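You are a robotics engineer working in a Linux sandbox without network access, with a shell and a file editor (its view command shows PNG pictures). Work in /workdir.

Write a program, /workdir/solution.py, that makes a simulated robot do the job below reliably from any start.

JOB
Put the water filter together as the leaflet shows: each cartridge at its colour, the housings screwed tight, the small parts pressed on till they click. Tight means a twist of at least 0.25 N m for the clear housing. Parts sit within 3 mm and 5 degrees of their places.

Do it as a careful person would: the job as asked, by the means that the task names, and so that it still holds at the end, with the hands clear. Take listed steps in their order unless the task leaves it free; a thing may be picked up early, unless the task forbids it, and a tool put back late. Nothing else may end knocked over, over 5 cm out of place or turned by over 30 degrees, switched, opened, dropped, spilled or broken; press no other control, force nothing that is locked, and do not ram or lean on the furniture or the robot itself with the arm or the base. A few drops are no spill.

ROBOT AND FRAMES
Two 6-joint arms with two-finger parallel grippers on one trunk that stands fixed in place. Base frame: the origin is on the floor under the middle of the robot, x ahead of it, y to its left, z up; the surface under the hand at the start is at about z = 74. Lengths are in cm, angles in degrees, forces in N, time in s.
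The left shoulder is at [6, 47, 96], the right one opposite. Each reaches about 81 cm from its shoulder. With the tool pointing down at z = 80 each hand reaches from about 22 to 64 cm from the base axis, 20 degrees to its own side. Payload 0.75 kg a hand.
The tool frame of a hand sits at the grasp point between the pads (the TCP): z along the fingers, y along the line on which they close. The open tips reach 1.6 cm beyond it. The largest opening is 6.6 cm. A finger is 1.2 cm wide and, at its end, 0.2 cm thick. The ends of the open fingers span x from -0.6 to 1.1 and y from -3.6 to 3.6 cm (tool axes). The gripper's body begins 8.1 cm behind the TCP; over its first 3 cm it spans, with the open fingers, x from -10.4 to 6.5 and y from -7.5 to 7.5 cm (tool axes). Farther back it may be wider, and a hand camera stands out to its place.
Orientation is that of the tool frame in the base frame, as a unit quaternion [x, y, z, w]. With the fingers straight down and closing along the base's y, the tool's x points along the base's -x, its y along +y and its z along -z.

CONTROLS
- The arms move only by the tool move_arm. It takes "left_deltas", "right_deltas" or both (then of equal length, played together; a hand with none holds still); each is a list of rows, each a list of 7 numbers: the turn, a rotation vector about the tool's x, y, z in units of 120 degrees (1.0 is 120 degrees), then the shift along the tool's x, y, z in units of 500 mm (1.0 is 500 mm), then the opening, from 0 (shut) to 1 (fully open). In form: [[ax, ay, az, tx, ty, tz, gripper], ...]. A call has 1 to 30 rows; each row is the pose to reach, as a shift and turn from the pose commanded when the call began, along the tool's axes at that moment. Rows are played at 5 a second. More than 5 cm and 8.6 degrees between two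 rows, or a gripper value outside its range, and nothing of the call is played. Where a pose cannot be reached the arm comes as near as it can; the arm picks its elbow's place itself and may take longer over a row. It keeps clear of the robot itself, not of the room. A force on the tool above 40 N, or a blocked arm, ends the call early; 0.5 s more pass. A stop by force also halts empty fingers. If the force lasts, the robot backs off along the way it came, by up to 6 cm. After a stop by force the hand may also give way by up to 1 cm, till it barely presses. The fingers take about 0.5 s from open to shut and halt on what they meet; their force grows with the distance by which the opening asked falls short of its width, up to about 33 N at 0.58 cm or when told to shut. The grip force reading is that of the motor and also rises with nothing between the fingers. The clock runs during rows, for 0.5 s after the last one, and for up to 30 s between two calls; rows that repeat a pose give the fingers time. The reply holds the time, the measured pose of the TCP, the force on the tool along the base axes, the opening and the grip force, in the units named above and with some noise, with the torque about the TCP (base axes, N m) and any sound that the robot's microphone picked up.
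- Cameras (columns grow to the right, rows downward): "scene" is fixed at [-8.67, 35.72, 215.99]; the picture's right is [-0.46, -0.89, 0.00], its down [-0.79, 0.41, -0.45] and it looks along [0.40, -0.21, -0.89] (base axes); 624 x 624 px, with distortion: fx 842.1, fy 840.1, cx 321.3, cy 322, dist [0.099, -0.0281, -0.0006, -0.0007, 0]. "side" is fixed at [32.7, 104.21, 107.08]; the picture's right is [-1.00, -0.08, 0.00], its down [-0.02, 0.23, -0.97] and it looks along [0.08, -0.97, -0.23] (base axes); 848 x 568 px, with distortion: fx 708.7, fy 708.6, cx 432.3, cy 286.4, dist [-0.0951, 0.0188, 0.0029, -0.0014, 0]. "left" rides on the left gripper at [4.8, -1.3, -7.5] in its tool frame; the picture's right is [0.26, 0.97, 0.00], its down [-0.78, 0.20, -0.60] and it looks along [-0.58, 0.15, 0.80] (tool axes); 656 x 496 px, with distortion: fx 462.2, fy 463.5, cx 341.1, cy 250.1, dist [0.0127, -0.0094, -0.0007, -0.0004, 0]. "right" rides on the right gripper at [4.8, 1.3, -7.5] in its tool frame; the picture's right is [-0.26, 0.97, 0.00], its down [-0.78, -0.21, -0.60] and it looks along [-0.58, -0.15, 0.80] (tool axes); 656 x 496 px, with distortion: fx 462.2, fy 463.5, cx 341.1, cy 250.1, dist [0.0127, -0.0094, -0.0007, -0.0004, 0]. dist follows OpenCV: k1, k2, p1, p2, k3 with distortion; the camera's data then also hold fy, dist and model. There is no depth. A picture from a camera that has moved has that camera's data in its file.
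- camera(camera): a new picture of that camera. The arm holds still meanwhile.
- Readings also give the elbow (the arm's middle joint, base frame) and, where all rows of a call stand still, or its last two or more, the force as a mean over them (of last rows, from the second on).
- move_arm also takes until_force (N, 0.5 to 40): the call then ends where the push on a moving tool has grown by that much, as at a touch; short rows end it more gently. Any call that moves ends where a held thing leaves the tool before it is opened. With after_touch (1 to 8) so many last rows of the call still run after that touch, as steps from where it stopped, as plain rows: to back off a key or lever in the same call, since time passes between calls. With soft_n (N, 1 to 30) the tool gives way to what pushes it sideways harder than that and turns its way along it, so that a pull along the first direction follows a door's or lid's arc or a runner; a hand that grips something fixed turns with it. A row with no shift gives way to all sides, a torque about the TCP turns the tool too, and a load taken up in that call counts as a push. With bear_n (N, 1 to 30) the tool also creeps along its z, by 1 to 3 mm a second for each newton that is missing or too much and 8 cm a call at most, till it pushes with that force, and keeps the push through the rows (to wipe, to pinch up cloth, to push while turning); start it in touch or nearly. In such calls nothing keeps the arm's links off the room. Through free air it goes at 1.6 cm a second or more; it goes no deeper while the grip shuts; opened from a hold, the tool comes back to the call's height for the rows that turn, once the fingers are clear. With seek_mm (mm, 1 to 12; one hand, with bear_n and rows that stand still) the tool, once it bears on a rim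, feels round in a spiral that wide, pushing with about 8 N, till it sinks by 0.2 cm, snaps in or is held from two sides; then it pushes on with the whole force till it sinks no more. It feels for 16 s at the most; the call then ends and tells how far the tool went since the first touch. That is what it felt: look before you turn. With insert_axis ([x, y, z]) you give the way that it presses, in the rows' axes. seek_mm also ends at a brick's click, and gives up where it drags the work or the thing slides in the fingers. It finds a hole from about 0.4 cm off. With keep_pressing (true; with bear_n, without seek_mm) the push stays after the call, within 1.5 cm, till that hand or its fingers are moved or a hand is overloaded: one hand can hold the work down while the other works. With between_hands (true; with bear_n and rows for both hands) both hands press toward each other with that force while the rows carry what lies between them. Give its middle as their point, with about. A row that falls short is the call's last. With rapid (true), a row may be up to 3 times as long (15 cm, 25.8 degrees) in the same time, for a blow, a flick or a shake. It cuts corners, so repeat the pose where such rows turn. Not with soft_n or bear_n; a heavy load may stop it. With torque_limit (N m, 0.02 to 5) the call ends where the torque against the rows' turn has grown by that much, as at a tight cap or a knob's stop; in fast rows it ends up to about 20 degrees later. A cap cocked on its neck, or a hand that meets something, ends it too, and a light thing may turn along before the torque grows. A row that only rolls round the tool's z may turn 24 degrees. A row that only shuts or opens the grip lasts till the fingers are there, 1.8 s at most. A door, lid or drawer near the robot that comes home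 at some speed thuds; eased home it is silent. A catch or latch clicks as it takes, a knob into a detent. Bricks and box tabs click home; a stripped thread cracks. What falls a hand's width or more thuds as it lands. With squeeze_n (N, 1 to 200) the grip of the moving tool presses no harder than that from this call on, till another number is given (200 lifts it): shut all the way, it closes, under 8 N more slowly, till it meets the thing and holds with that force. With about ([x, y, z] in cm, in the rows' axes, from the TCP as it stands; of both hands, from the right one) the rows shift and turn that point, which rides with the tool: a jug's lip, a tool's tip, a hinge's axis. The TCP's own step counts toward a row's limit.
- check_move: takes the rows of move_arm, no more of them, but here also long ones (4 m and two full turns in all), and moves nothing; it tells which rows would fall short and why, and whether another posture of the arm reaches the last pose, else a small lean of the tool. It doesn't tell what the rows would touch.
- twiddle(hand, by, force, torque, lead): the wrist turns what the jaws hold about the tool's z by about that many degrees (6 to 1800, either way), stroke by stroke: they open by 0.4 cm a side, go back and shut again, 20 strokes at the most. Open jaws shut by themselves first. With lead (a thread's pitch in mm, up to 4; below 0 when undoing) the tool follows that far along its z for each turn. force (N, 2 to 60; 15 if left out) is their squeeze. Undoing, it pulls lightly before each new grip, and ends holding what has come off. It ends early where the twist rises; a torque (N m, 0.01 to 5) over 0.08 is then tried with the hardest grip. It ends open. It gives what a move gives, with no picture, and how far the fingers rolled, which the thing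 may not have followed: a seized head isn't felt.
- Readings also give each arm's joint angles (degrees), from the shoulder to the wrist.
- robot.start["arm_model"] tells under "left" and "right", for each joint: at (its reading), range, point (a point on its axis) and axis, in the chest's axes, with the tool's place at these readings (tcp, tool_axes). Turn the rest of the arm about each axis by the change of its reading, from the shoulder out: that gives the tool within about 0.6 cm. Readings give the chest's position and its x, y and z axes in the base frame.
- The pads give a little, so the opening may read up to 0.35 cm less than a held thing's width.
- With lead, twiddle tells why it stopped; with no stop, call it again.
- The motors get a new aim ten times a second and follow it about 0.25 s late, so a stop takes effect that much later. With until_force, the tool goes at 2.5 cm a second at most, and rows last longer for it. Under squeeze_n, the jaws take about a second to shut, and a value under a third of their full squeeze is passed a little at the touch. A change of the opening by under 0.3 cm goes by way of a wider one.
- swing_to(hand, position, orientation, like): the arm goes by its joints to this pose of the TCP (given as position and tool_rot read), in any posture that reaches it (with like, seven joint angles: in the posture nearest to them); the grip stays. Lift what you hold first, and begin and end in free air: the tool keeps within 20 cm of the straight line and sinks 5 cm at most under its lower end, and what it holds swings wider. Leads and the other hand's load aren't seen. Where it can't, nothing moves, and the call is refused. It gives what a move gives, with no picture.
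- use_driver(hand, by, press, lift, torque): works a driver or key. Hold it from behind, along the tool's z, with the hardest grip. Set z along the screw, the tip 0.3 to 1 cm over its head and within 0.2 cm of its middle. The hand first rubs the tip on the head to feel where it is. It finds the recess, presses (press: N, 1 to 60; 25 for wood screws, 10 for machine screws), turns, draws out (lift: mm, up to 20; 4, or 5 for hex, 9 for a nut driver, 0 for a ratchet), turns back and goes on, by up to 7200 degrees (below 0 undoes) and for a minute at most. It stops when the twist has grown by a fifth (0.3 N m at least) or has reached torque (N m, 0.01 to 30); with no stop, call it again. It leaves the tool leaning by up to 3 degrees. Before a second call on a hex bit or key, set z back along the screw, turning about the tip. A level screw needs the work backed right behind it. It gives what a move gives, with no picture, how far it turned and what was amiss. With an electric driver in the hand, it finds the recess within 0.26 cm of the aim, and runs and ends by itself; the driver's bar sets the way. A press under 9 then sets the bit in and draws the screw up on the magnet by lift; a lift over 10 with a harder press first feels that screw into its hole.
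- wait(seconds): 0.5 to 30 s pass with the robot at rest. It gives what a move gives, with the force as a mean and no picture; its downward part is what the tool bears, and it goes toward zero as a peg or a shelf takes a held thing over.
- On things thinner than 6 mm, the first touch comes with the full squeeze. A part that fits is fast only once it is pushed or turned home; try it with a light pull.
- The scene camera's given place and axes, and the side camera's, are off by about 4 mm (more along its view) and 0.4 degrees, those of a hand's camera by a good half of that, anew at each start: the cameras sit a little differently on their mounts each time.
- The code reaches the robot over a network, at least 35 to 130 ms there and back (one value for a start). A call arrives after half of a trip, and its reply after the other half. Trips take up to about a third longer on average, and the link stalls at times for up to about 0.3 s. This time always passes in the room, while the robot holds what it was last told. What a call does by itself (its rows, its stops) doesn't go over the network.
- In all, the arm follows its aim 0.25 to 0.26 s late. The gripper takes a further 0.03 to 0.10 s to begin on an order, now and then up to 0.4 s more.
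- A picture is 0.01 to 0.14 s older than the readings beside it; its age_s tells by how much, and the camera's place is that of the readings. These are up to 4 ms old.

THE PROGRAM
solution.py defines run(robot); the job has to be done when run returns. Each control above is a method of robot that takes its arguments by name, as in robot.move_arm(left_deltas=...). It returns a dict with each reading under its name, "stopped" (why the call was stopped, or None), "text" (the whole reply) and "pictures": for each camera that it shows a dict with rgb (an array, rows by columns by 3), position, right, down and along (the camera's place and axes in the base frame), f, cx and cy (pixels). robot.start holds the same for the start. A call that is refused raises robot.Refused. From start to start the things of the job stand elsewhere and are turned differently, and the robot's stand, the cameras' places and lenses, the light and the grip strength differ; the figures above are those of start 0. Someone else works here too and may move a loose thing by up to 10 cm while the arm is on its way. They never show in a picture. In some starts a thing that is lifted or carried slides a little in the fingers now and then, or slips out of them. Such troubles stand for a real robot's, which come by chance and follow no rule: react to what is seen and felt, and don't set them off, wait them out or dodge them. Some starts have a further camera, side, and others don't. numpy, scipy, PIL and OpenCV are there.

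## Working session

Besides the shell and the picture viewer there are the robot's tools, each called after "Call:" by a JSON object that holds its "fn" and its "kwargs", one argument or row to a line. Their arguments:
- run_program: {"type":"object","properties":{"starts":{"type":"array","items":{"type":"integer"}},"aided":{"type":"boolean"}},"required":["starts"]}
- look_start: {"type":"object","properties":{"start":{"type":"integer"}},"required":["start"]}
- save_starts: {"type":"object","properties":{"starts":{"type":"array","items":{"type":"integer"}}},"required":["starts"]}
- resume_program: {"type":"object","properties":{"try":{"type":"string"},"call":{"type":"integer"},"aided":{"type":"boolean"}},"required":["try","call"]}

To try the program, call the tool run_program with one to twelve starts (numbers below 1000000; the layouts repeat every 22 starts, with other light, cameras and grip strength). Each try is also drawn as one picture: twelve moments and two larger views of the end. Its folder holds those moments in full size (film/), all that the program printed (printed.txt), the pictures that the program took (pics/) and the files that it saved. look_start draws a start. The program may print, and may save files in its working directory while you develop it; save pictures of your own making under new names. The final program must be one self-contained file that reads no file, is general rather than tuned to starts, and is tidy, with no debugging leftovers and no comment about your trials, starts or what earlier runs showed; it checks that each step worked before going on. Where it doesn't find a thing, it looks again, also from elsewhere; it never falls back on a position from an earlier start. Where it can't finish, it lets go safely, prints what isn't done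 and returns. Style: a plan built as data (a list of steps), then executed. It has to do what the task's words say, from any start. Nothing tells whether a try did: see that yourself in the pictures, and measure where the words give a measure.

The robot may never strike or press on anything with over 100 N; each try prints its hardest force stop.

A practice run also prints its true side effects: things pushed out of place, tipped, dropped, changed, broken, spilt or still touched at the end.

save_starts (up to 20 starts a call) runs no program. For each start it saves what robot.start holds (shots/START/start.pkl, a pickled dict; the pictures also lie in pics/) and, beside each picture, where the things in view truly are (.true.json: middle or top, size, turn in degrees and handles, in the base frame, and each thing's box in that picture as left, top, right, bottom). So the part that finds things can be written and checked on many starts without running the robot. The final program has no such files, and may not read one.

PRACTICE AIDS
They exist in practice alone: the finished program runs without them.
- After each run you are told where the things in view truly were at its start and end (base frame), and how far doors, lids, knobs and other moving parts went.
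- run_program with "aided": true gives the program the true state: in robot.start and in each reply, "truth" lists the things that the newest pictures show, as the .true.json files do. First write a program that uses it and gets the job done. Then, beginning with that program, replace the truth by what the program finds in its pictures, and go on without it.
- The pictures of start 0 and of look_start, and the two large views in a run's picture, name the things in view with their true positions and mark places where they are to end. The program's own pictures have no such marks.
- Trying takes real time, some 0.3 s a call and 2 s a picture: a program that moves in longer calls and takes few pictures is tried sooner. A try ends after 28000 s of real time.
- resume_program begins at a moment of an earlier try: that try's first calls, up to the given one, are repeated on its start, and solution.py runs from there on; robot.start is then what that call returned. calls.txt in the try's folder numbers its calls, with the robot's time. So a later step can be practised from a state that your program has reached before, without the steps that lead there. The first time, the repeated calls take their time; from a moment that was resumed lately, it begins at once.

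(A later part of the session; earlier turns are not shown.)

```bash
cd /workdir && cat src/h_room.py src/i_plan.py
```

```text
# ---------------------------------------------------------------- the room

PLATFORM = [9, 0, 83] + grid((8, 2), (58, 2), (0, 1))  # the top of what the arms stand on


def shell(tubes, step=0.8):
    """Points all over the outside of tubes."""
    points = [np.zeros((0, 3))]
    for tube in tubes:
        a, b, outer = tube[:3], tube[3:6], tube[6]
        ring = outer * circle(unit(b - a), int(4 + 6.3 * outer / step))
        points += [centre + ring for centre in np.linspace(a, b, 2 + int(norm(b - a) / step))]
        points += [end + ring[::2] / 2 for end in (a, b) if not tube[7]]
    return np.vstack(points)


def patches(spots, least):
    """Those of the spots that lie together with at least so many others."""
    tree = cKDTree(spots)
    patch = connected_components(tree.sparse_distance_matrix(tree, 0.7, output_type="coo_matrix"))[1]
    return spots[np.bincount(patch)[patch] >= least]


def arm_tubes(arm):
    """Tubes that cover an arm in a picture."""
    p, R, points, _ = chain(arm.hand, arm.q + arm.offset)
    gripper = [((0, 0, -23), (0, 0, 0), 4), ((0, -8, -9.5), (0, 8, -9.5), 3.5), ((7, 0, -10), (-12, 0, -12), 3)]
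    links = [(points[0] - 20 * UP, points[0], 8), (points[0], points[2], 5), (points[2], points[3], 5)]
    links += [(p + R @ a, p + R @ b, radius) for a, b, radius in gripper]
    return np.array([[*a, *b, radius, 0, 0, 1] for a, b, radius in links])


class Room:
    """What is known of the table: the base, the parts on and round it, and the things that must stay put."""

    def __init__(self, base, leaflet):
        self.base, self.leaflet, self.floor = base, leaflet, base[0][2] - BASE_SIZE[2]
        self.parts = [Part(*kind) for kind in PARTS]
        foot, R, (width, length) = leaflet
        sheet = foot + (grid((width / 2, 1.2), (length / 2, 1.2), (0, 1)) + [0, length / 2, 0]) @ R.T
        self.fixed = np.vstack([sheet, PLATFORM])

    def loose(self):
        return [part for part in self.parts if part.pose is not None]

    def put(self, part, pose):
        """Notes where a loose part is; what was taken for something tall at that spot was the part itself."""
        part.pose = pose
        self.fixed = self.fixed[cKDTree(shell(placed(part.shape, pose))[:, :2]).query(self.fixed[:, :2])[0] > 0.7]

    def astray(self, part):
        """Whether a loose part is toppled, or on or against the base."""
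        return bool(part.pose[1][2, 2] < 0.999 or beyond_base(self.base, part.pose[0]) < part.shape[:, 6].max())

    def filter_shape(self, without=()):
        """The base with the parts fitted so far, in its own frame."""
        return np.vstack([BASE_SHAPE] + [placed(part.shape, part.seat)
                                         for part in self.parts if part.seat and part not in without])

    def loose_tubes(self, without=()):
        return np.vstack([NOTHING] + [placed(part.shape, part.pose) for part in self.loose() if part not in without])

    def tubes(self, without=()):
        return np.vstack([placed(self.filter_shape(without), self.base), self.loose_tubes(without)])

    def points(self, without=()):
        """Points on everything that stands on the table."""
        box = grid(*[(half, half / round(half / 0.9)) for half in BASE_SIZE / 2])
        box = box[(np.abs(box[:, :2]) > BASE_SIZE[:2] / 2 - 0.1).any(1) | (box[:, 2] > BASE_SIZE[2] / 2 - 0.1)]
        return np.vstack([self.fixed, self.base[0] + (box - UP * BASE_SIZE[2] / 2) @ self.base[1].T,
                          shell(self.tubes(without))])

    def seat(self, step):
        """The pose on the base in which the part of a step is let go; an end cap goes by its cartridge."""
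        under = [part.seat for part in self.parts
                 if step.kind == "end cap" and part.kind == "cartridge" and part.seat and part.step.at == step.at]
        foot = under[0] if under else (np.r_[step.at, 0], np.eye(3))
        return foot[0] + SEATS[step.kind].leave * foot[1][:, 2], rot_z(step.yaw)

    def open_table(self, step, margin):
        """Spots of the table, less those under the base or the leaflet or within `margin` of them."""
        spots, (foot, R, (width, _)) = table_spots(step, z=self.floor), self.leaflet
        local = (spots - foot) @ R
        covered = (np.abs(local[:, 0]) < width / 2 + margin) & (local[:, 2] < margin)
        return spots[~covered & (beyond_base(self.base, spots) > margin)]

    def search(self, part, view, witnesses, others, toppled=False):
        """The most likely resting pose of a part and its score: sought in one view, judged also by the others."""
        table = self.open_table(0.35, 0.5)
        floors = [table + UP * RACK_HEIGHT * (part.kind == "seal" and not toppled)]
        if toppled:
            floors.append(self.base[0] + grid(*[(half, 0.35) for half in BASE_SIZE[:2] / 2], (0, 1)) @ self.base[1].T)
        taken = np.vstack([shell(self.loose_tubes([part])), shell(placed(self.filter_shape(), self.base)),
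                           part.missed_at])
        turns, found = stances(part.kind, False) + (stances(part.kind, True) if toppled else []), []
        others = np.vstack([others, self.tubes([part])])
        if part.colour == "chrome":
            view = without_known(view, shell(others))
        for spots in floors:
            spots = spots[(reach_to(spots) < 81) & (spots[:, 0] > 23 - 3 * toppled) & (spots[:, 1] < 58 + 8 * toppled)]
            found += sightings(part, view, spots[cKDTree(taken[:, :2]).query(spots[:, :2])[0] > 0.7], turns)
        judged = [(0.0, None)]
        for score, pose in sorted(found, key=lambda item: -item[0])[:8]:
            if score < 0.6 * judged[0][0] or self.overlaps(part, pose) or shown(part, pose, view, others) < 0.2:
                continue
            seen = [v for v in witnesses if shown(part, pose, v, others) > 0.45]
            if len(seen) > 1:
                seen = sorted(seen, key=lambda v: norm(v.p - pose[0]))[:5]
                yaws = {"elbow": range(0, 360, 20), "spout": (-15, 0, 15)}.get(part.kind, [0])
                second, better = best_near(part, [(pose[0], rot_z(yaw) @ pose[1]) for yaw in yaws], seen, others, 1.0)
                score, pose = (score + second) / 2, better if second > 0.2 else pose
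            judged.append((score * (0.65 if witnesses and len(seen) < 2 else 1), pose))
            judged.sort(key=lambda item: -item[0])
        return judged[0]

    def gone(self, view, covers):
        """The loose parts whose colour the view does not show where they should be."""
        shifts, found = grid((0.6, 0.3), (0.6, 0.3), (0, 1)), []
        for part in self.loose():
            others = np.vstack([covers, self.tubes([part])])
            if shown(part, part.pose, view, others) > 0.6:
                score = colour_scores(view, placed(part.shape, part.pose), others, shifts, COLOURS[part.colour]).max()
                note('    weak', part.name, score) if score < 0.55 else 0
                found += [part] * bool(score < 0.3)
        return found

    def base_has_moved(self, view, covers):
        """Whether the view shows the table where the rim of the base should be."""
        rim = grid((16.5, 0.75), (6, 0.75), (0, 1))
        rim = self.base[0] + rim[(np.abs(rim[:, :2]) > [16.4, 5.9]).any(1)] @ self.base[1].T
        rim = rim[visible(view, rim, np.vstack([covers, self.tubes()]))]
        return int((view.likeness(COLOURS["wood"], view.project(rim)) > 0.5).sum()) > 8 if len(rim) else False

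    def overlaps(self, part, pose):
        """Whether the part would share its place with another one."""
        own = placed(part.shape, pose)
        return any(norm((middle(part.shape, pose) - middle(other.shape, other.pose))[:2])
                   < 0.8 * (own[:, 6].max() + other.shape[:, 6].max()) for other in self.loose() if other is not part)

    def map_clutter(self, view, arms, witnesses):
        """Marks what else stands on the table, from a view from above in which tubes cover the arms:
        brown things are low, and other spots where no view shows wood are taken to be tall."""
        spots, solid = self.open_table(0.6, 1.0), self.tubes()
        solid[:, 6:] = solid[:, 6:] * [1, 0, 0, 0] + [0.6, 0, 0, 1]
        solid[:, 2] -= 0.5
        spots = spots[visible(view, spots, np.vstack([solid, arms]))]
        pixels = view.project(spots + 0.7 * UP)
        wood = sum(v.sample(cv2.erode(v.likeness(COLOURS["wood"]) * v.clear, np.ones((3, 3))), v.project(spots)) > 0.5
                   for v in witnesses)
        low = spots[view.likeness(COLOURS["brown"], pixels) > 0.5]
        tall = spots[(view.sample(view.hues, pixels)[:, 0] < 0.07) & (wood < 2)]
        low, tall = patches(low, 40), patches(tall, 4)
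        columns = np.unique(tall[:, :2].round(), axis=0) @ np.eye(2, 3) + UP * self.floor
        ribs = shell(self.rack_ribs())
        low[:, 2] += np.where(cKDTree(np.vstack([ribs, PLATFORM])).query(low)[0] < 4, 0.5, 0.95)
        self.fixed = np.vstack([self.fixed, ribs, low]
                               + [columns + UP * z for z in np.linspace(0.5, CLUTTER_HEIGHT, 8)])

    def rack_ribs(self):
        """The ribs on which the seals lie; they run across the row of seals."""
        seals = np.array([part.pose[0] for part in self.loose() if part.kind == "seal"])
        if len(seals) < 2:
            return NOTHING
        along = np.linalg.svd((seals - seals.mean(0)) * [1, 1, 0])[2][0]
        return np.array([[*middle_ - 3.8 * np.cross(UP, along), *middle_ + 3.8 * np.cross(UP, along), 0.25, 0, 0, 1]
                         for seal in seals for middle_ in seal - 0.25 * UP + np.outer([-1.5, 1.5], along)])


# ---------------------------------------------------------------- keeping clear

def box_gap(*beyond):
    """The distance from a box, given how far points lie beyond each pair of its faces."""
    return np.sqrt(sum(np.maximum(d, 0) ** 2 for d in beyond)) + np.minimum(functools.reduce(np.maximum, beyond), 0)


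def tube_gap(points, tubes):
    axis, length = unit(tubes[:, 3:6] - tubes[:, :3]), norm(tubes[:, 3:6] - tubes[:, :3])
    along = points @ axis.T - (tubes[:, :3] * axis).sum(1)
    apart = (points ** 2).sum(1)[:, None] - 2 * points @ tubes[:, :3].T + (tubes[:, :3] ** 2).sum(1)
    radial = np.sqrt(np.maximum(apart - along ** 2, 0))
    return box_gap(radial - tubes[:, 6], np.abs(along - length / 2) - length / 2).min(initial=9)


def finger_gap(points, opening):
    """The least distance of points in the tool frame from the fingers."""
    x, y, z = points[(np.abs(points - [0, 0, -3]) < [6, 9.5, 8]).all(1)].T
    low, high, inner, outer = (np.interp(-z, -FINGER[:, 0], FINGER[:, k]) for k in range(1, 5))
    side = np.abs(y) - opening / 2
    return box_gap(np.maximum(low - x, x - high), np.maximum(inner - side, side - outer),
                   np.maximum(z - FINGER[0, 0], FINGER[-1, 0] - z)).min(initial=9)


def body_gap(points, hand):
    """The least distance of points in the tool frame from the rail, the bracket, the wrist and the camera."""
    x, y, z = points[(np.abs(points - [-2, 0, -15]) < [13, 11, 12]).all(1)].T
    y = y if hand == "right" else -y
    return min(gap.min(initial=9) for gap in (
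        box_gap(np.abs(x) - np.interp(np.abs(y), [3, 7.5], [3.3, 2.2]), np.abs(y) - 7.5, np.abs(z + 9.6) - 1.5),
        box_gap(np.abs(x + 7) - 4, np.abs(y) - 2.2, np.abs(z + 11.75) - 2.25),
        box_gap(np.hypot(x, y) - 3.5, np.abs(z + 16.5) - 7),
        np.sqrt((x - 5.4) ** 2 + (y - 1.45) ** 2 + np.maximum(z + 8.3, 0) ** 2 + np.minimum(z + 11, 0) ** 2) - 1.4))


BODY_CORNERS = np.array([(x, side * y, z) for side in (-1, 1) for x, y, z in (
    (6.6, 2.0, -7.4), (6.8, 2.0, -11), (2.2, 7.5, -8.1), (-2.2, 7.5, -8.1), (-11, 2.2, -9.5), (-11, 2.2, -14))])


def heights(p, R, opening):
    """The lowest point of the fingers and of the gripper's body, for a pose or for a stack of poses."""
    fingers = np.array([finger_corners(opening, side) for side in (-1, 1)]).reshape(-1, 3)
    return [p[..., 2] + (R[..., 2, :] @ corners.T).min(-1) for corners in (fingers, BODY_CORNERS)]


def forearm(hand, q):
    points = chain(hand, q)[2]
    return np.array([[*points[2], *points[3], 3.5, 0, 0, 1]])


def clearance(arm, q, points, floor, opening, load):
    """How far the arm, with the tubes that it carries, is from the points and the table in this posture."""
    p, R = forward(arm.hand, q + arm.offset)
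    local, carried = (points - p) @ R, placed(load, (p, R))
    near = local[norm(local) < 19]
    slope = norm(unit(carried[:, 3:6] - carried[:, :3])[:, :2])
    lowest = (np.minimum(carried[:, 2], carried[:, 5]) - carried[:, 6] * slope).min(initial=200)
    return min(finger_gap(near, opening), body_gap(local, arm.hand), tube_gap(near, load),
               tube_gap(points[points[:, 2] > floor + 8], forearm(arm.hand, q + arm.offset)),
               min(lowest, *heights(p, R, opening)) - floor)


def raised(arm, q, level, back=0):
    """A posture with the tool turned the same way, but back along its fingers and at this height at least;
    it is drawn in as far as need be."""
    p, R = forward(arm.hand, q + arm.offset)
    p = p - back * R[:, 2]
    inward = unit((shoulder(arm.hand) - p) * [1, 1, 0])
    poses = ((p + max(level - p[2], 0) * UP + drawn * inward, R) for drawn in range(24))
    return next((found for found in itertools.starmap(arm.solve, poses) if found is not None), q)


def route(arm, goal, points, floor, load):
    """Joint readings that lead to the goal, as low as the things on the table allow."""
    def gaps(path):
        return np.array([clearance(arm, q, points, floor, arm.opening, load) for q in path])

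    ends, best = np.minimum(gaps([arm.q, goal]), 3), (np.inf,)
    for level, back in itertools.product((0, 85, 90, 95, 101, 107, 113), (0, 7)):
        stops = [arm.q, raised(arm, arm.q, 0, back), raised(arm, arm.q, level, back),
                 raised(arm, goal, level, back), raised(arm, goal, 0, back), goal]
        legs = [(a, b) for a, b in itertools.pairwise(stops) if np.abs(b - a).max() > 0.05] or [(arm.q, goal)]
        fine = [q for a, b in legs for q in arm.arc(a, b, 2.0, 7.0)]
        steps = np.arange(1, len(fine) + 1)
        wanted = np.minimum(np.minimum(ends[0] + 0.4 * steps, ends[1] + 0.4 * steps[::-1]) - 0.5, 2.8)
        best = min(best, (max((wanted - gaps(fine)).max(), 0), level, legs), key=lambda item: item[0])
        if best[0] == 0:
            break
    if best[0] > 1.6:
        raise Trouble("there is no clear way")
    return [q for a, b in best[2] for q in arm.arc(a, b) + [b]][:-1]


# ---------------------------------------------------------------- choosing grasps

# Ways to hold each part: the height on it, its width there, the spot of the pads (x, z), and a cost.
GRIPS = {"seal": [(0.19, 5.86, 0.35, 1.0, 0), (0.19, 5.86, 0.66, 1.45, 3)],
         "cartridge": [(5.2, 3.9, 0.3, 0.6, 0), (6.5, 3.9, 0.3, 1.1, 2)],
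         "end cap": [(1.95, 1.74, 0.42, 1.25, 0), (1.0, 3.4, 0.3, 1.0, 4)],
         "housing": [(7.2, 5.56, 0.3, 0.6, 0), (8.5, 5.56, 0.3, 0.9, 1)],
         "drain cap": [(1.3, 1.94, 0.3, 1.0, 0), (1.7, 1.94, 0.42, 1.3, 1)],
         "elbow": [(1.8, 2.34, 0.3, 0.9, 0), (2.3, 2.34, 0.42, 1.25, 1)],
         "spout": [(2.3, 3.5, 0.3, 0.9, 0), (5.4, 0.8, 0.3, 0.6, 2), (9.0, 0.8, 0.3, 0.6, 5)],
         "knob": [(1.5, 2.92, 0.3, 0.9, 0)],
         "post": [(0.55, 0.9, 0.42, 1.25, 0)]}
TILTS = (0, 10, 18, 26, 34, 41, 48, 55, 61, 90, 125, -50)
SPINS = np.arange(0, 360, 10)
TO_PICK, TO_LEAVE = 2.4, 1.2  # how much wider than the part the fingers open
LIFT = 3.5  # how far a part goes straight up from the table
REGRASP = 5.0  # the cost of setting a part down and taking it anew


class Hold:
    """One way to hold a kind of part: the tool's poses in the part's frame, one for each spin round its axis."""

    def __init__(self, kind, grip, tilt):
        self.height, self.width, x, z, cost = grip
        self.kind, self.pad, self.tilt = kind, np.array([x, 0, z]), tilt
        self.R = np.array([tool_rot(spin, tilt) for spin in SPINS])
        self.p = self.height * UP - self.R @ self.pad
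        own = shell(SHAPES[kind], 0.3)
        wider = own[(norm(own[:, :2]) > self.width / 2 + 0.15)]
        self.cost = np.full(len(SPINS), cost + min(((tilt - 28) / 24) ** 2, 3.0))
        for k, (p, R) in enumerate(zip(self.p, self.R)):
            fingers = min(finger_gap((wider - p) @ R + [0, 0, back], opening)
                          for back, opening in ((0, self.width), (2, self.opening(TO_LEAVE)), (4, FULL_OPENING)))
            body = body_gap((own - p) @ R, "right")
            self.cost[k] += cramp(min(5 * fingers, body)) / 2

    def opening(self, more):
        return min(self.width + more, FULL_OPENING)

    def under(self, tool, pose):
        """How far the fingertips stand out under a seal in this pose, for the tool's pose or poses."""
        return np.maximum(pose[0][2] - heights(*tool, self.width)[0], 0) * (self.kind == "seal")

    def letting_go(self, tool, pose):
        """The tool's pose or poses, raised till the fingertips are level with this pose of a seal."""
        return tool[0] + np.multiply.outer(self.under(tool, pose), UP), tool[1]


@functools.cache
def holds(kind):
    return [Hold(kind, grip, tilt) for grip in GRIPS[kind] for tilt in TILTS]


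def cramp(gap):
    return 6 * max(1 - gap / 2.5, 0) ** 2 if gap > 0.25 else np.inf


def stand_costs(arm, hold, p, R, points, room, rise, more, enough=None, anywhere=False):
    """The cost of each of several tool poses at which a part is taken or left. The tool goes `rise` straight up
    with the part, and back along its fingers without it. Only the `enough` easiest poses that work are judged.
    With `anywhere`, the arm's reach is left out of account."""
    opening, floor = hold.opening(more), room.floor
    ground = np.where(beyond_base(room.base, p) < 0, room.base[0][2], floor)
    moves = [(p, opening), (p - 4 * R[:, :, 2], opening), (p + rise * UP, hold.width)]
    q = np.array([inverse(arm.hand, at, R) - arm.offset for at, _ in moves])
    tips, body = heights(p, R, opening)
    cost = np.where((tips > ground - 0.2) & (body > floor + 0.5), 0.0 if anywhere else strain(q).max(0), np.inf)
    worked = 0
    for k in np.argsort(cost)[:np.isfinite(cost).sum()]:
        if worked == enough:
            cost[k] = np.inf
            continue
        above = points[points[:, 2] > min(tips[k], body[k] - 2.5) - 0.03]
        beside = above[:, 2] > max(tips[k] - 0.03, ground[k] + 0.01)
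        link = NOTHING if anywhere else forearm(arm.hand, q[0, k] + arm.offset)
        gap = min(body[k] - floor, tube_gap(above[above[:, 2] > floor + 8], link))
        for at, width in moves:
            if gap > 0.25:
                local = (above - at[k]) @ R[k]
                gap = min(gap, 2.5 * finger_gap(local[beside], width), body_gap(local, arm.hand))
        cost[k] += cramp(gap)
        worked += gap > 1.8
    return cost


def nearby(points, pose):
    return points[norm((points - pose[0])[:, :2]) < 32]


def all_stands(arms, kind, room, pose, points, rise, more, leaving=False, every=False):
    """The costs of taking or leaving a part in this pose, by arm, hold and spin."""
    points, enough = nearby(points, pose), None if every or kind in POINTED else 2
    costs = np.full((len(arms), len(holds(kind)), len(SPINS)), np.inf)
    for (i, arm), (j, hold) in itertools.product(enumerate(arms), enumerate(holds(kind))):
        if np.isfinite(hold.cost).any():
            tool = pose[0] + hold.p @ pose[1].T, pose[1] @ hold.R
            costs[i, j] = stand_costs(arm, hold, *(hold.letting_go(tool, pose) if leaving else tool),
                                      points, room, rise, more, enough)
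    return costs
```

```bash
cd /workdir && cat src/j_ways.py
```

```text
# ---------------------------------------------------------------- choosing ways

REST_AREAS = [(30, 5), (37, -5), (30, 24), (30, -24), (44, 46), (44, -30)]
LAST_RESORT = 45.0  # the cost of putting a part down on any free spot


def free_spots(room, step):
    """The spots of the table where a part may be put down, and how far they are from the nearest thing."""
    spots = room.open_table(step, 4.0)
    gap = cKDTree(room.points()[:, :2]).query(spots[:, :2])[0]
    free = (spots[:, 0] > 26) & (np.abs(spots[:, 1]) < 52) & (reach_to(spots) < 70) & (gap > 4.5)
    return spots[free], gap[free]


def rest_spots(room):
    """A free spot of the table in each of the areas where parts may be put down."""
    spots, gap = free_spots(room, 1.5)
    worth = [np.minimum(gap, 10) - 0.3 * norm(spots[:, :2] - area) for area in REST_AREAS]
    return spots[np.unique(np.argmax(worth, 1))]


def round_about(points, kind, pose):
    """The points, less those on which a part in this pose sits."""
    return points[norm((points - pose[0])[:, :2]) > SHAPES[kind][:, 6].max() + 0.6]


def rise_from(kind):
    """How far a part goes straight up from its seat till it is clear."""
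    return SEATS[kind].lip - SEATS[kind].leave + 1.5


def seat_stands(arms, room, step, points):
    pose = within(room.base, room.seat(step))
    return all_stands(arms, step.kind, room, pose, round_about(points, step.kind, pose), rise_from(step.kind),
                      TO_LEAVE, leaving=True)


class Journey:
    """The cheapest way of a loose part to the seat of a step: straight there, or by way of rests on the table,
    where it changes hands, hold or direction. Without a step it goes to a rest that is out of the way."""

    def __init__(self, arms, room, part, step=None, ignored=()):
        self.room, self.part, self.step = room, part, step
        kind, points = part.kind, room.points([part, *ignored])
        stands = functools.partial(all_stands, arms, kind, room, points=points, rise=LIFT, more=TO_PICK)
        self.rests, taking, leaving = [], [], []
        for spot in rest_spots(room):
            lying = [resting(part.shape, rot_z(yaw) @ part.pose[1], spot, room.floor)
                     for yaw in range(0, 360, 45) if part.pose[1][2, 2] < 0.85]
            for pose in [(spot, np.eye(3))] + lying:
                costs = stands(pose)
                left = stands(pose, leaving=True) if kind == "seal" else costs
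                for k in range(len(SPINS) if kind in POINTED and pose[0] is spot else 1):
                    self.rests.append((pose[0], rot_z(SPINS[k]) @ pose[1]))
                    taking.append(np.roll(costs, -k, -1))
                    leaving.append(np.roll(left, -k, -1))
        taking, leaving = np.array(taking), np.array(leaving)
        own = np.array([hold.cost for hold in holds(kind)]) + part.snags
        straight = onward = self.any_spin(seat_stands(arms, room, step, points) if step else taking[0] + np.inf)
        for _ in range(4):
            self.values = REGRASP + (taking + own + onward).min((1, 2, 3)) if step else self.in_the_way()
            onward = np.minimum(straight, self.any_spin((leaving + self.values[:, None, None, None]).min(0)))
        self.rise = max(LIFT, rise_from(kind) * (beyond_base(room.base, part.pose[0]) < 0))
        costs = stands(part.pose, rise=self.rise) + own + onward
        i, j, self.spin = best = np.unravel_index(costs.argmin(), costs.shape)
        self.arm, self.hold, self.cost = arms[i], holds(kind)[j], costs[best]
        self.straight = straight[best] == onward[best]
        self.snag = np.zeros((*costs.shape[:2], 1))
        self.snag[i, j] = 2.0

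    def any_spin(self, costs):
        """The costs with the spin left free where the part is round."""
        return costs if self.part.kind in POINTED else np.broadcast_to(costs.min(-1, keepdims=True), costs.shape)

    def in_the_way(self):
        spots = np.array([pose[0] for pose in self.rests])
        return (np.maximum(25 - beyond_base(self.room.base, spots), 0) / 3
                + np.maximum(18 - norm(spots - self.part.pose[0]), 0))

    def grasp(self, back=0.0):
        """The tool's pose in which it takes the part, or that far back along its fingers."""
        p, R = within(self.part.pose, (self.hold.p[self.spin], self.hold.R[self.spin]))
        return p - back * R[:, 2], R

    def next_stop(self, held, to_seat):
        """The pose to which the part goes from the hand, as it truly lies there, and whether that is its seat."""
        kind, points, best = self.part.kind, self.room.points(), (np.inf,)
        free = cKDTree(points[:, :2]).query([pose[0][:2] for pose in self.rests])[0] > 3.5
        stops = [(np.minimum(value, 30), pose, False) for value, pose, ok in zip(self.values, self.rests, free) if ok]
        stops += [(LAST_RESORT + max(8 - gap, 0), (spot, np.eye(3)), False)
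                  for spot, gap in zip(*free_spots(self.room, 4.0))]
        if to_seat and self.step and self.hold.under(tool_for(ORIGIN, held), ORIGIN) < 1.0:
            stops.append((0, within(self.room.base, self.room.seat(self.step)), True))
        for value, pose, final in sorted(stops, key=lambda stop: stop[0]):
            if value >= best[0]:
                break
            spins = [0] if kind in POINTED and value < LAST_RESORT else SPINS
            poses = [(pose[0], pose[1] @ rot_z(spin)) for spin in spins]
            tools = [np.array(stack) for stack in zip(*[tool_for(turned, held) for turned in poses])]
            p, R = self.hold.letting_go(tools, pose)
            costs = value + stand_costs(self.arm, self.hold, p, R, round_about(nearby(points, pose), kind, pose),
                                        self.room, rise_from(kind) if final else LIFT, TO_LEAVE, 6)
            best = min(best, (costs.min(), poses[costs.argmin()], final), key=lambda stop: stop[0])
        if best[0] == np.inf:
            raise Trouble(f"there is no place for the {self.part.name}")
        note('next stop', best[0], best[1][0], best[2])
        return best[1:]


def choose_journey(arms, room, parts, step):
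    """The cheapest journey of one of the parts to the seat, or of another part that is in its way."""
    best = min((Journey(arms, room, part, step) for part in parts), key=lambda journey: journey.cost)
    if best.cost > 14:
        ends = np.array([best.part.pose[0], within(room.base, room.seat(step))[0]])
        near = sorted((part for part in room.loose() if part is not best.part),
                      key=lambda part: norm((ends - part.pose[0])[:, :2]).min() - part.shape[:, 5].max())[:4]
        if Journey(arms, room, best.part, step, near).cost < best.cost - 1.5 * REGRASP:
            for k, other in enumerate(near):
                if Journey(arms, room, best.part, step, near[:k + 1]).cost < best.cost - 1.5 * REGRASP:
                    return Journey(arms, room, other)
    return best


def viewpoints(arm, mount, marks, room, others, count):
    """One or two postures from which the hand's camera sees the marks well, from different sides."""
    azimuth, tilt, far = np.array(list(itertools.product(SPINS, (0, 12, 24, 36), (17, 22, 28, 36)))).T
    R = np.array([tool_rot(*angles) for angles in zip(azimuth, tilt)])
    along = R @ mount[1][:, 2]
    eyes = marks.mean(0) - far[:, None] * along
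    q = inverse(arm.hand, eyes - R @ mount[0], R) - arm.offset
    cost = strain(q) + far / 8 + tilt / 30 + np.abs(q[:, 5]) / 90
    usable, points = np.argsort(cost)[:min(np.isfinite(cost).sum(), 160)], room.points()
    points = points[norm(points - marks.mean(0)) < 45]
    for k in usable:
        high = points[points[:, 2] > eyes[k, 2] - 14]
        cost[k] += cramp(clearance(arm, q[k], high, room.floor, FULL_OPENING, NOTHING) - 1.5)
        cost[k] += 8 * hidden(marks, eyes[k], others).mean()
    if not np.isfinite(cost[usable]).any():
        raise Trouble("there is no place to look from")
    apart = np.degrees(np.arccos(np.clip(along[usable] @ along[usable].T, -1, 1)))
    pairs = cost[usable] + cost[usable, None] + (count - 1) * np.maximum(38 - apart, 0) / 6
    chosen = usable[list(np.unravel_index(pairs.argmin(), pairs.shape))]
    return sorted(q[chosen], key=lambda posture: np.abs(posture - arm.q).sum())[:count]


def turning_range(arms, room, pose, points):
    """The arm and the hold that turn a housing best, and the directions of the tool between which they do."""
    costs = all_stands(arms, "housing", room, pose, round_about(points, "housing", pose), 0, TO_PICK, every=True)
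    best = (np.inf,)
    for (i, arm), (j, hold) in itertools.product(enumerate(arms), enumerate(holds("housing"))):
        q = inverse(arm.hand, pose[0] + hold.p, hold.R)
        smooth = np.abs(np.roll(q, -1, 0) - q).max(1) < 28
        for first, count in itertools.product(np.flatnonzero(np.isfinite(costs[i, j])), range(2, 10)):
            spins = (first + np.arange(count + 1)) % len(SPINS)
            if smooth[spins[:-1]].all():
                best = min(best, (costs[i, j, spins].max() + hold.cost[first] / 2 + 24 / count,
                                  arm, hold, SPINS[first] + 10 * count, SPINS[first]), key=lambda way: way[0])
    if best[0] == np.inf:
        raise Trouble("no hand can turn the housing")
    note('turning range', best[0], best[1].hand, best[2].height, best[2].tilt, best[3:])
    return best[1:]


# ---------------------------------------------------------------- moving the base
# Here spots and directions on the table are complex numbers. A need is a set of spots in the base's frame,
# each with a limit: one of them has to lie within its limit of a shoulder.

ALL_SEATS = [(np.array([complex(*at)]), np.array([limit]))
             for spots, limit in ((SOCKETS, 70.5), (POSTS.values(), 73.5)) for at in spots]
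PULL_WAYS = np.arange(0, 360, 20)


def flat(p):
    return p[..., 0] + 1j * p[..., 1]


def wrist_need(arms, room, step):
    """The spots over which a wrist can be while its hand fits the part of a step."""
    pose, wrists = within(room.base, room.seat(step)), [np.full((1, 3), 500.0)]
    points = round_about(nearby(room.points(room.loose()), pose), step.kind, pose)
    for hold in holds(step.kind):
        if 0 <= hold.tilt < 60:
            p, R = pose[0] + hold.p @ pose[1].T, pose[1] @ hold.R
            costs = stand_costs(arms[0], hold, p, R, points, room, rise_from(step.kind), TO_LEAVE, anywhere=True)
            wrists.append((p - TOOL_LENGTH * R[:, :, 2])[costs + hold.cost < 7])
    wrists = np.vstack(wrists)
    return (flat((wrists - room.base[0]) @ room.base[1]),
            np.sqrt(np.maximum(57.0 ** 2 - (wrists[:, 2] - shoulder("left")[2]) ** 2, 0)))


def too_far(needs, centre, facing):
    """By how much the needs are missed, for a pose or for many poses of the base."""
    shoulders = [np.asarray((flat(shoulder(hand)) - centre) / facing)[..., None] for hand in HANDS]
    misses = [np.min([(np.abs(spots - at) - limits).min(-1) for at in shoulders], 0) for spots, limits in needs]
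    return np.sqrt((np.maximum(misses, 0) ** 2).sum(0))


def dragged(centre, facing, at, shift):
    """The base's pose once a point of it is drawn a little way over the table."""
    lever = facing * at
    turn = (shift * np.conj(lever)).imag / (13 ** 2 + np.abs(lever) ** 2)
    return centre + shift - 1j * turn * lever, facing * np.exp(1j * turn)


class Pull:
    """The first of a few pulls on bare posts that slide the base, clear of what is fixed, to meet the needs."""

    def __init__(self, arms, room, needs):
        start, points = (flat(room.base[0]), flat(room.base[1][:, 0])), room.points(room.loose())
        posts = [at for at in POSTS.values() if not any(part.seat and part.step.at == at for part in room.parts)]
        poses = [(room.base[0] + room.base[1] @ [*at, 0], np.eye(3)) for at in posts]
        slip = 10 * np.maximum(np.abs(np.cos(np.radians(PULL_WAYS[:, None] - SPINS))) - 0.55, 0)
        grips = np.array([all_stands(arms, "post", room, pose, round_about(points, "post", pose), 0, TO_PICK,
                                     every=True) for pose in poses]) + [hold.cost for hold in holds("post")]
        grips = (grips[:, None] + slip[:, None, None]).reshape(-1, *grips.shape[1:])
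        handles = np.repeat([complex(*at) for at in posts], len(PULL_WAYS))
        ways = np.tile(np.exp(1j * np.radians(PULL_WAYS)), len(posts))
        low = room.fixed[(room.fixed[:, 2] < room.base[0][2]) & (beyond_base(room.base, room.fixed) < 24)]
        low = np.unique(flat(low).round())
        self.missed, first = self.search(needs, start, handles, ways, grips.min((1, 2, 3)), low)
        choice, self.length = divmod(first, 10) if first >= 0 else (0, 0)
        i, j, spin = np.unravel_index(grips[choice].argmin(), grips.shape[1:])
        self.arm, self.hold, self.post = arms[i], holds("post")[j], posts[choice // len(PULL_WAYS)]
        self.way = heading(PULL_WAYS[choice % len(PULL_WAYS)])
        self.bases = [room.base]  # the base's poses, cm by cm
        for _ in range(self.length):
            start = dragged(*start, handles[choice], ways[choice])
            self.bases.append((np.array([start[0].real, start[0].imag, room.base[0][2]]),
                               rot_z(np.angle(start[1], deg=True))))
        self.grasp = self.hold.p[spin], self.hold.R[spin]

    def tool(self, base, back=0.0):
        p, R = self.grasp
        return base[0] + base[1] @ [*self.post, 0] + p - back * R[:, 2], R

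    @staticmethod
    def search(needs, start, handles, ways, costs, low):
        """A beam search: what the best run of pulls leaves missed, and its first pull as 10 * choice + length."""
        def gap(centre, facing):
            local = (low - centre[..., None]) / facing[..., None]
            return np.maximum(np.abs(local.real) - BASE_SIZE[0] / 2, np.abs(local.imag) - BASE_SIZE[1] / 2).min(-1)

        centre, facing, spent, first = np.array(start[:1]), np.array(start[1:]), np.zeros(1), np.full(1, -1)
        least, best = min(gap(centre, facing)[0] - 0.05, 0.6), (too_far(needs, *start), too_far(needs, *start), -1)
        for _ in range(5):
            pose, cost, found = (centre[:, None], facing[:, None]), spent[:, None] + 0.15 + 0.06 * costs, []
            for length in range(1, 7):
                pose = dragged(*pose, handles, ways)
                cost = np.where(gap(*pose) > least, cost + 0.02, np.inf)
                code = np.where(first[:, None] < 0, 10 * np.arange(len(ways)) + length, first[:, None])
                found.append((*pose, cost, code, too_far(needs, *pose)))
            centre, facing, spent, first, missed = (np.ravel(column) for column in zip(*found))
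            order = np.argsort(missed + spent)
            cells = np.c_[centre.real / 1.5, centre.imag / 1.5, np.angle(facing, deg=True) / 3][order].round()
            keep = order[np.sort(np.unique(cells, axis=0, return_index=True)[1])[:30]]
            best = min(best, (missed[keep[0]] + spent[keep[0]], missed[keep[0]], first[keep[0]]))
            centre, facing, spent, first = centre[keep], facing[keep], spent[keep], first[keep]
        return best[1:]
```

```bash
cd /workdir && cat src/k_work.py src/m_job.py
```

```text
# ---------------------------------------------------------------- moving and looking

# The views from which an arm first sees the table: how far out, how far aside, how high and how much rolled.
TOUR = ((34, 0, 98, 0), (38, -25, 110, 15), (50, -20, 96, -20), (54, -10, 101, 5), (56, 8, 96, 25),
        (50, 22, 108, -25), (40, 25, 96, 0), (48, 4, 116, 30), (48, 0, 95, -35))


def parked(hand):
    azimuth = -84 if hand == "left" else 84
    return shoulder(hand) + 27 * heading(azimuth) + 5 * UP, tool_rot(azimuth)


class Lookout:
    """Moves the arms clear of things, one at a time, and keeps the picture of the room up to date."""

    def __init__(self, robot):
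        self.robot, self.room = robot, None
        self.arms = [Arm(robot, hand) for hand in HANDS]
        self.cameras = {arm: HandCamera(arm) for arm in self.arms}
        self.arm = self.arms[0]  # the one that may be out over the table
        self.measured_by = None  # the arm whose camera last measured the base
        self.part = self.held = None  # the part in the hand, and its pose in the tool frame
        self.scene_shift, self.scene_white = np.zeros(3), None
        self.doubted = []

    def reach(self, pose):
        q = self.arm.solve(*pose)
        if q is None:
            raise Trouble("a pose is out of reach")
        return q

    def follow(self, path):
        if not self.arm.follow(path, rest=1):
            raise Trouble("the arm was stopped")

    def travel(self, q):
        if np.abs(q - self.arm.q).max() > 1:
            load = placed(self.part.shape, self.held) if self.part else NOTHING
            self.follow(route(self.arm, q, self.room.points(), self.room.floor, load))

    def glide(self, pose, step=1.5):
        path = self.arm.line(self.arm.pose, pose, step)
        if path is None:
            raise Trouble("a pose is out of reach")
        self.follow(path)

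    def park(self):
        self.travel(self.reach(parked(self.arm.hand)))
        if self.arm.stopped:
            self.arm.swing(*parked(self.arm.hand))

    def use(self, arm):
        if arm is not self.arm or arm.stopped:
            self.park()
            self.arm = arm

    def look(self):
        return self.cameras[self.arm].look()

    def scene(self):
        view = View(self.robot.camera(camera="scene")["pictures"]["scene"])
        view.p, view.white = view.p + self.scene_shift, self.scene_white or white_of([view])
        return view

    def covers(self):
        """Tubes over the arms and what they hold."""
        load = placed(placed(self.part.shape, self.held), self.arm.pose) if self.part else NOTHING
        return np.vstack([load] + [arm_tubes(arm) for arm in self.arms])

    def tour(self, arm, centre):
        """Pictures of the table from high above it, from many sides; the arm ends parked."""
        side, views = 1 if arm.hand == "left" else -1, []
        sight = arm.pose[1].T @ self.cameras[arm].snap().R[:, 2]
        for out, aside, z, roll in TOUR:
            p = shoulder(arm.hand) + out * heading(bearing(centre - shoulder(arm.hand)) + side * aside)
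            p[2] = z
            d = centre - p
            tilt = np.clip(54 + np.degrees(np.arctan2(d[2], norm(d[:2]) + 7)), 0, 50)
            q = arm.solve(p, tool_rot(bearing(d) - 9 * side, tilt) @ rot_vec(side * roll * sight))
            if q is not None:
                arm.follow(arm.arc(arm.q, q), rest=1)
                views.append(self.cameras[arm].snap())
        arm.follow(arm.arc(arm.q, arm.solve(*parked(arm.hand))))
        return views

    def survey(self):
        """Calibrates the arms and finds all things; gives the cartridges' colours in the order of the sockets."""
        for arm in self.arms:
            arm.swing(*parked(arm.hand))
        scene = self.scene()
        self.scene_white = tuple(scene.white)
        guess = fit_base(BASE_SHAPE, find_base(scene), [scene], NOTHING, 1.8, 0.01)[0]
        tours = [self.tour(arm, guess[0] + [6, 0, -2]) for arm in self.arms]
        spots, miss = calibrate(list(self.cameras.values()), tours)
        for camera, tour in zip(self.cameras.values(), tours):
            camera.white = white_of(tour)
            for view in tour:
                view.white = camera.white
        views, scene = tours[0][::2] + tours[1][::2], self.scene()
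        guess = fit_base(BASE_SHAPE, find_base(scene), [scene], NOTHING, 1.8, 0.01)[0]
        base, share = fit_base(BASE_SHAPE, [guess], views, NOTHING, 1.8, 0.5)
        note('survey', miss, share, base[0], bearing(base[1][:, 0]), [arm.offset for arm in self.arms])
        if miss > 1 or share < 0.4:
            raise Trouble("the base is not found")
        self.scene_shift = self.scene_shift + base[0] - guess[0]
        scene.p = scene.p + base[0] - guess[0]
        self.room = Room(base, find_leaflet(spots, base))
        self.find_parts(scene, views, [False])
        self.room.map_clutter(scene, self.covers(), views)
        return read_patches(base, views)

    def missing(self):
        return [part for part in self.room.parts if part.pose is None and not part.seat and part is not self.part]

    def find_parts(self, view, witnesses, ways):
        """Seeks the parts whose places are not known: standing, or also toppled."""
        for part in self.missing():
            score, pose = max((self.room.search(part, view, witnesses, self.covers(), toppled) for toppled in ways),
                              key=lambda found: found[0])
            note('found', part.name, score, pose and (pose[0], pose[1][:, 2], bearing(pose[1][:, 0])))
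            if score > 0.16:
                self.room.put(part, pose)

    def look_again(self):
        """Parks, and seeks the base if it has been moved and the parts whose places are not known."""
        self.park()
        scene, room = self.scene(), self.room
        if room.base_has_moved(scene, self.covers()):
            others = np.vstack([self.covers(), room.loose_tubes()])
            guess = min(find_base(scene), key=lambda pose: norm(turn_of(pose[1] @ room.base[1].T)))
            guesses = [(np.r_[guess[0][:2], room.base[0][2]], guess[1]), room.base]
            room.base = fit_base(room.filter_shape(), guesses, [scene], others, 1.8, 0.01)[0]
            self.measured_by = None
        for part in room.gone(scene, self.covers()):
            part.pose = None
        self.find_parts(scene, [], [False, True])

    def look_round(self):
        """Seeks the missing parts with the hands' cameras."""
        for part in self.missing():
            part.missed_at = np.zeros((0, 3))
        for arm in self.arms:
            if self.missing():
                self.use(arm)
                self.park()
                views = self.tour(arm, self.room.base[0] * [0.8, 1, 1])
                for view in views:
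                    self.cameras[arm].place(view)
                for view in views:
                    self.find_parts(view, [other for other in views if other is not view], [False, True])

    def watch(self):
        """Checks from above that nothing has been moved."""
        scene = self.scene()
        moved = self.room.gone(scene, self.covers()) + ["base"] * self.room.base_has_moved(scene, self.covers())
        moved = [thing for thing in moved if thing not in self.doubted]
        self.doubted += moved
        for part in self.room.loose():
            if part in moved:
                part.pose = None
        if moved:
            raise Trouble("something has been moved")

    def observe(self, tubes, others, count):
        """Pictures of the tubes from one or two sides."""
        views, mount = [], self.cameras[self.arm].mount
        self.arm.grip = 1.0
        for q in viewpoints(self.arm, mount, skin(tubes), self.room, others, count):
            self.travel(q)
            if self.arm.opening < FULL_OPENING - 0.2:
                self.arm.set_grip(FULL_OPENING)
            views.append(self.look())
        return views

    def inspect(self, kind, seat, *unsure):
        """Looks at a seat from two sides and measures the base anew, by all but the unsure parts on it."""
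        room = self.room
        tubes = placed(SHAPES[kind], within(room.base, seat))
        views = self.observe(tubes, room.tubes(unsure), 2)
        others = np.vstack([room.loose_tubes()] + [tubes] * len(unsure))
        base, share = room.base, 0.0
        for wide in (0.5, 2.0, 4.0):
            if share < (0.5 if wide < 4 else 0.4):
                base, share = max((base, share), fit_base(room.filter_shape(unsure), [room.base], views, others,
                                                          wide, 0.1), key=lambda fit: fit[1])
        note('base', base[0] - room.base[0], bearing(base[1][:, 0]) - bearing(room.base[1][:, 0]), share)
        if share < 0.34:
            raise Trouble("the base is not where it was")
        room.base, self.measured_by = base, self.arm
        return views

    def locate(self, part, views, wide):
        """Measures a loose part anew; the last of the views must show it too."""
        others, (p, R) = self.room.tubes([part]), part.pose
        astray = self.room.astray(part)
        yaws = np.arange(-3, 4) * 5 * wide if R[2, 2] < 0.85 or part.kind in POINTED else [0]
        guesses = [(p, rot_z(yaw) @ R) for yaw in yaws]
        if astray and R[2, 2] > 0.999 and wide > 1:
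            guesses += [(p + rise * UP, rot_vec(lean * heading(way)) @ R)
                        for rise, lean in ((0.7, 16), (1.2, 0)) for way in range(0, 360, 45 if lean else 360)]
        spread = [0.3, 0.3, 0.04 + 0.1 * (len(views) > 1) + 0.2 * astray, *[0.01 + 3 * astray] * 2, len(yaws) - 0.99]
        found = sorted((best_near(part, [guess], views, others, wide) for guess in guesses), key=lambda item: -item[0])
        pose, share = max((fit_shape(part.shape, pose, views, others, spread, (10, 6, 4, 3, 2))
                           for _, pose in found[:3]), key=lambda fit: fit[1])
        if share < 0.45 and len(views) > 1 and wide > 1:
            pose, share = max((pose, share), any_slant(part, middle(part.shape, (p, R)), views, others),
                              key=lambda fit: fit[1])
            note('any slant', share)
        score = best_near(part, [pose], views[-1:], others, 0.15)[0]
        note('locate', part.name, pose[0] - p, turn_of(pose[1] @ R.T), share, score, shown(part, pose, views[-1], others))
        shot(views[-1], [placed(part.shape, pose)], 'locate')
        if share < 0.3 or score < 0.15 and shown(part, pose, views[-1], others) > 0.2:
            part.miss()
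            raise Trouble(f"the {part.name} is not where it was")
        part.pose = pose


# ---------------------------------------------------------------- the job

def make_plan(room, colours):
    """The leaflet's steps in its order; within a step the sockets that are hardest to reach come first."""
    sockets = sorted(SOCKETS, key=lambda at: -reach_to(room.base[0] + room.base[1] @ [*at, 0]))
    return ([Step("seal", "red", at, 0) for at in sockets]
            + [Step("cartridge", colours[SOCKETS.index(at)], at, 0) for at in sockets]
            + [Step("end cap", "blue", at, 0) for at in sockets]
            + [Step("housing", "clear", at, 0) for at in sockets]
            + [Step("elbow", "green", POSTS["elbow"], 180), Step("drain cap", "yellow", POSTS["drain cap"], 0),
               Step("knob", "black", POSTS["knob"], 0), Step("spout", "chrome", POSTS["spout"], 0)])


def shut_in(arms, room, plan):
    """The steps whose posts no hand could reach once the parts before them are on, wherever the base were slid."""
    room, found = copy.deepcopy(room), []
    for step in plan:
        if step.kind in POSTS and seat_stands(arms, room, step, room.points(room.loose())).min() == np.inf:
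            found += [step] * bool(Pull(arms, room, [wrist_need(arms, room, step)]).missed > 5)
        part = next(part for part in room.parts if (part.kind, part.colour) == step[:2] and not part.seat)
        part.pose, part.step, part.seat = None, step, (np.r_[step.at, SEATS[step.kind].end], rot_z(step.yaw))
    return found


def persist(fitter, action, tries=8):
    """Runs an action, and again after each trouble."""
    fitter.doubted = []
    for attempt in range(tries):
        try:
            if attempt and fitter.room:
                fitter.recover()
            return action()
        except (Trouble, fitter.robot.Refused) as trouble:
            print(f"Trying again: {trouble}.")
            note('TROUBLE', trouble)
    raise Trouble("it failed too often")


def run(robot):
    fitter, plan = Fitter(robot), []
    try:
        colours = persist(fitter, fitter.survey, 3)
        plan = make_plan(fitter.room, colours)
        persist(fitter, functools.partial(fitter.draw_base_near, plan[0]))
        early = shut_in(fitter.arms, fitter.room, plan)
        for step in early:
            print(f"The {step.kind} goes on early: the housings will shut its post in.")
        plan = early + [step for step in plan if step not in early]
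        while plan:
            if plan[0].kind in POSTS:
                persist(fitter, functools.partial(fitter.draw_base_near, plan[0]))
            persist(fitter, functools.partial(fitter.fit, plan[0]))
            plan.pop(0)
        persist(fitter, fitter.park)
    except Trouble as trouble:
        print(f"Giving up: {trouble}. Not done:", ", ".join(f"{step.colour} {step.kind}" for step in plan) or "all")
        if fitter.room:
            with contextlib.suppress(Trouble, robot.Refused):
                fitter.leave_off()
```

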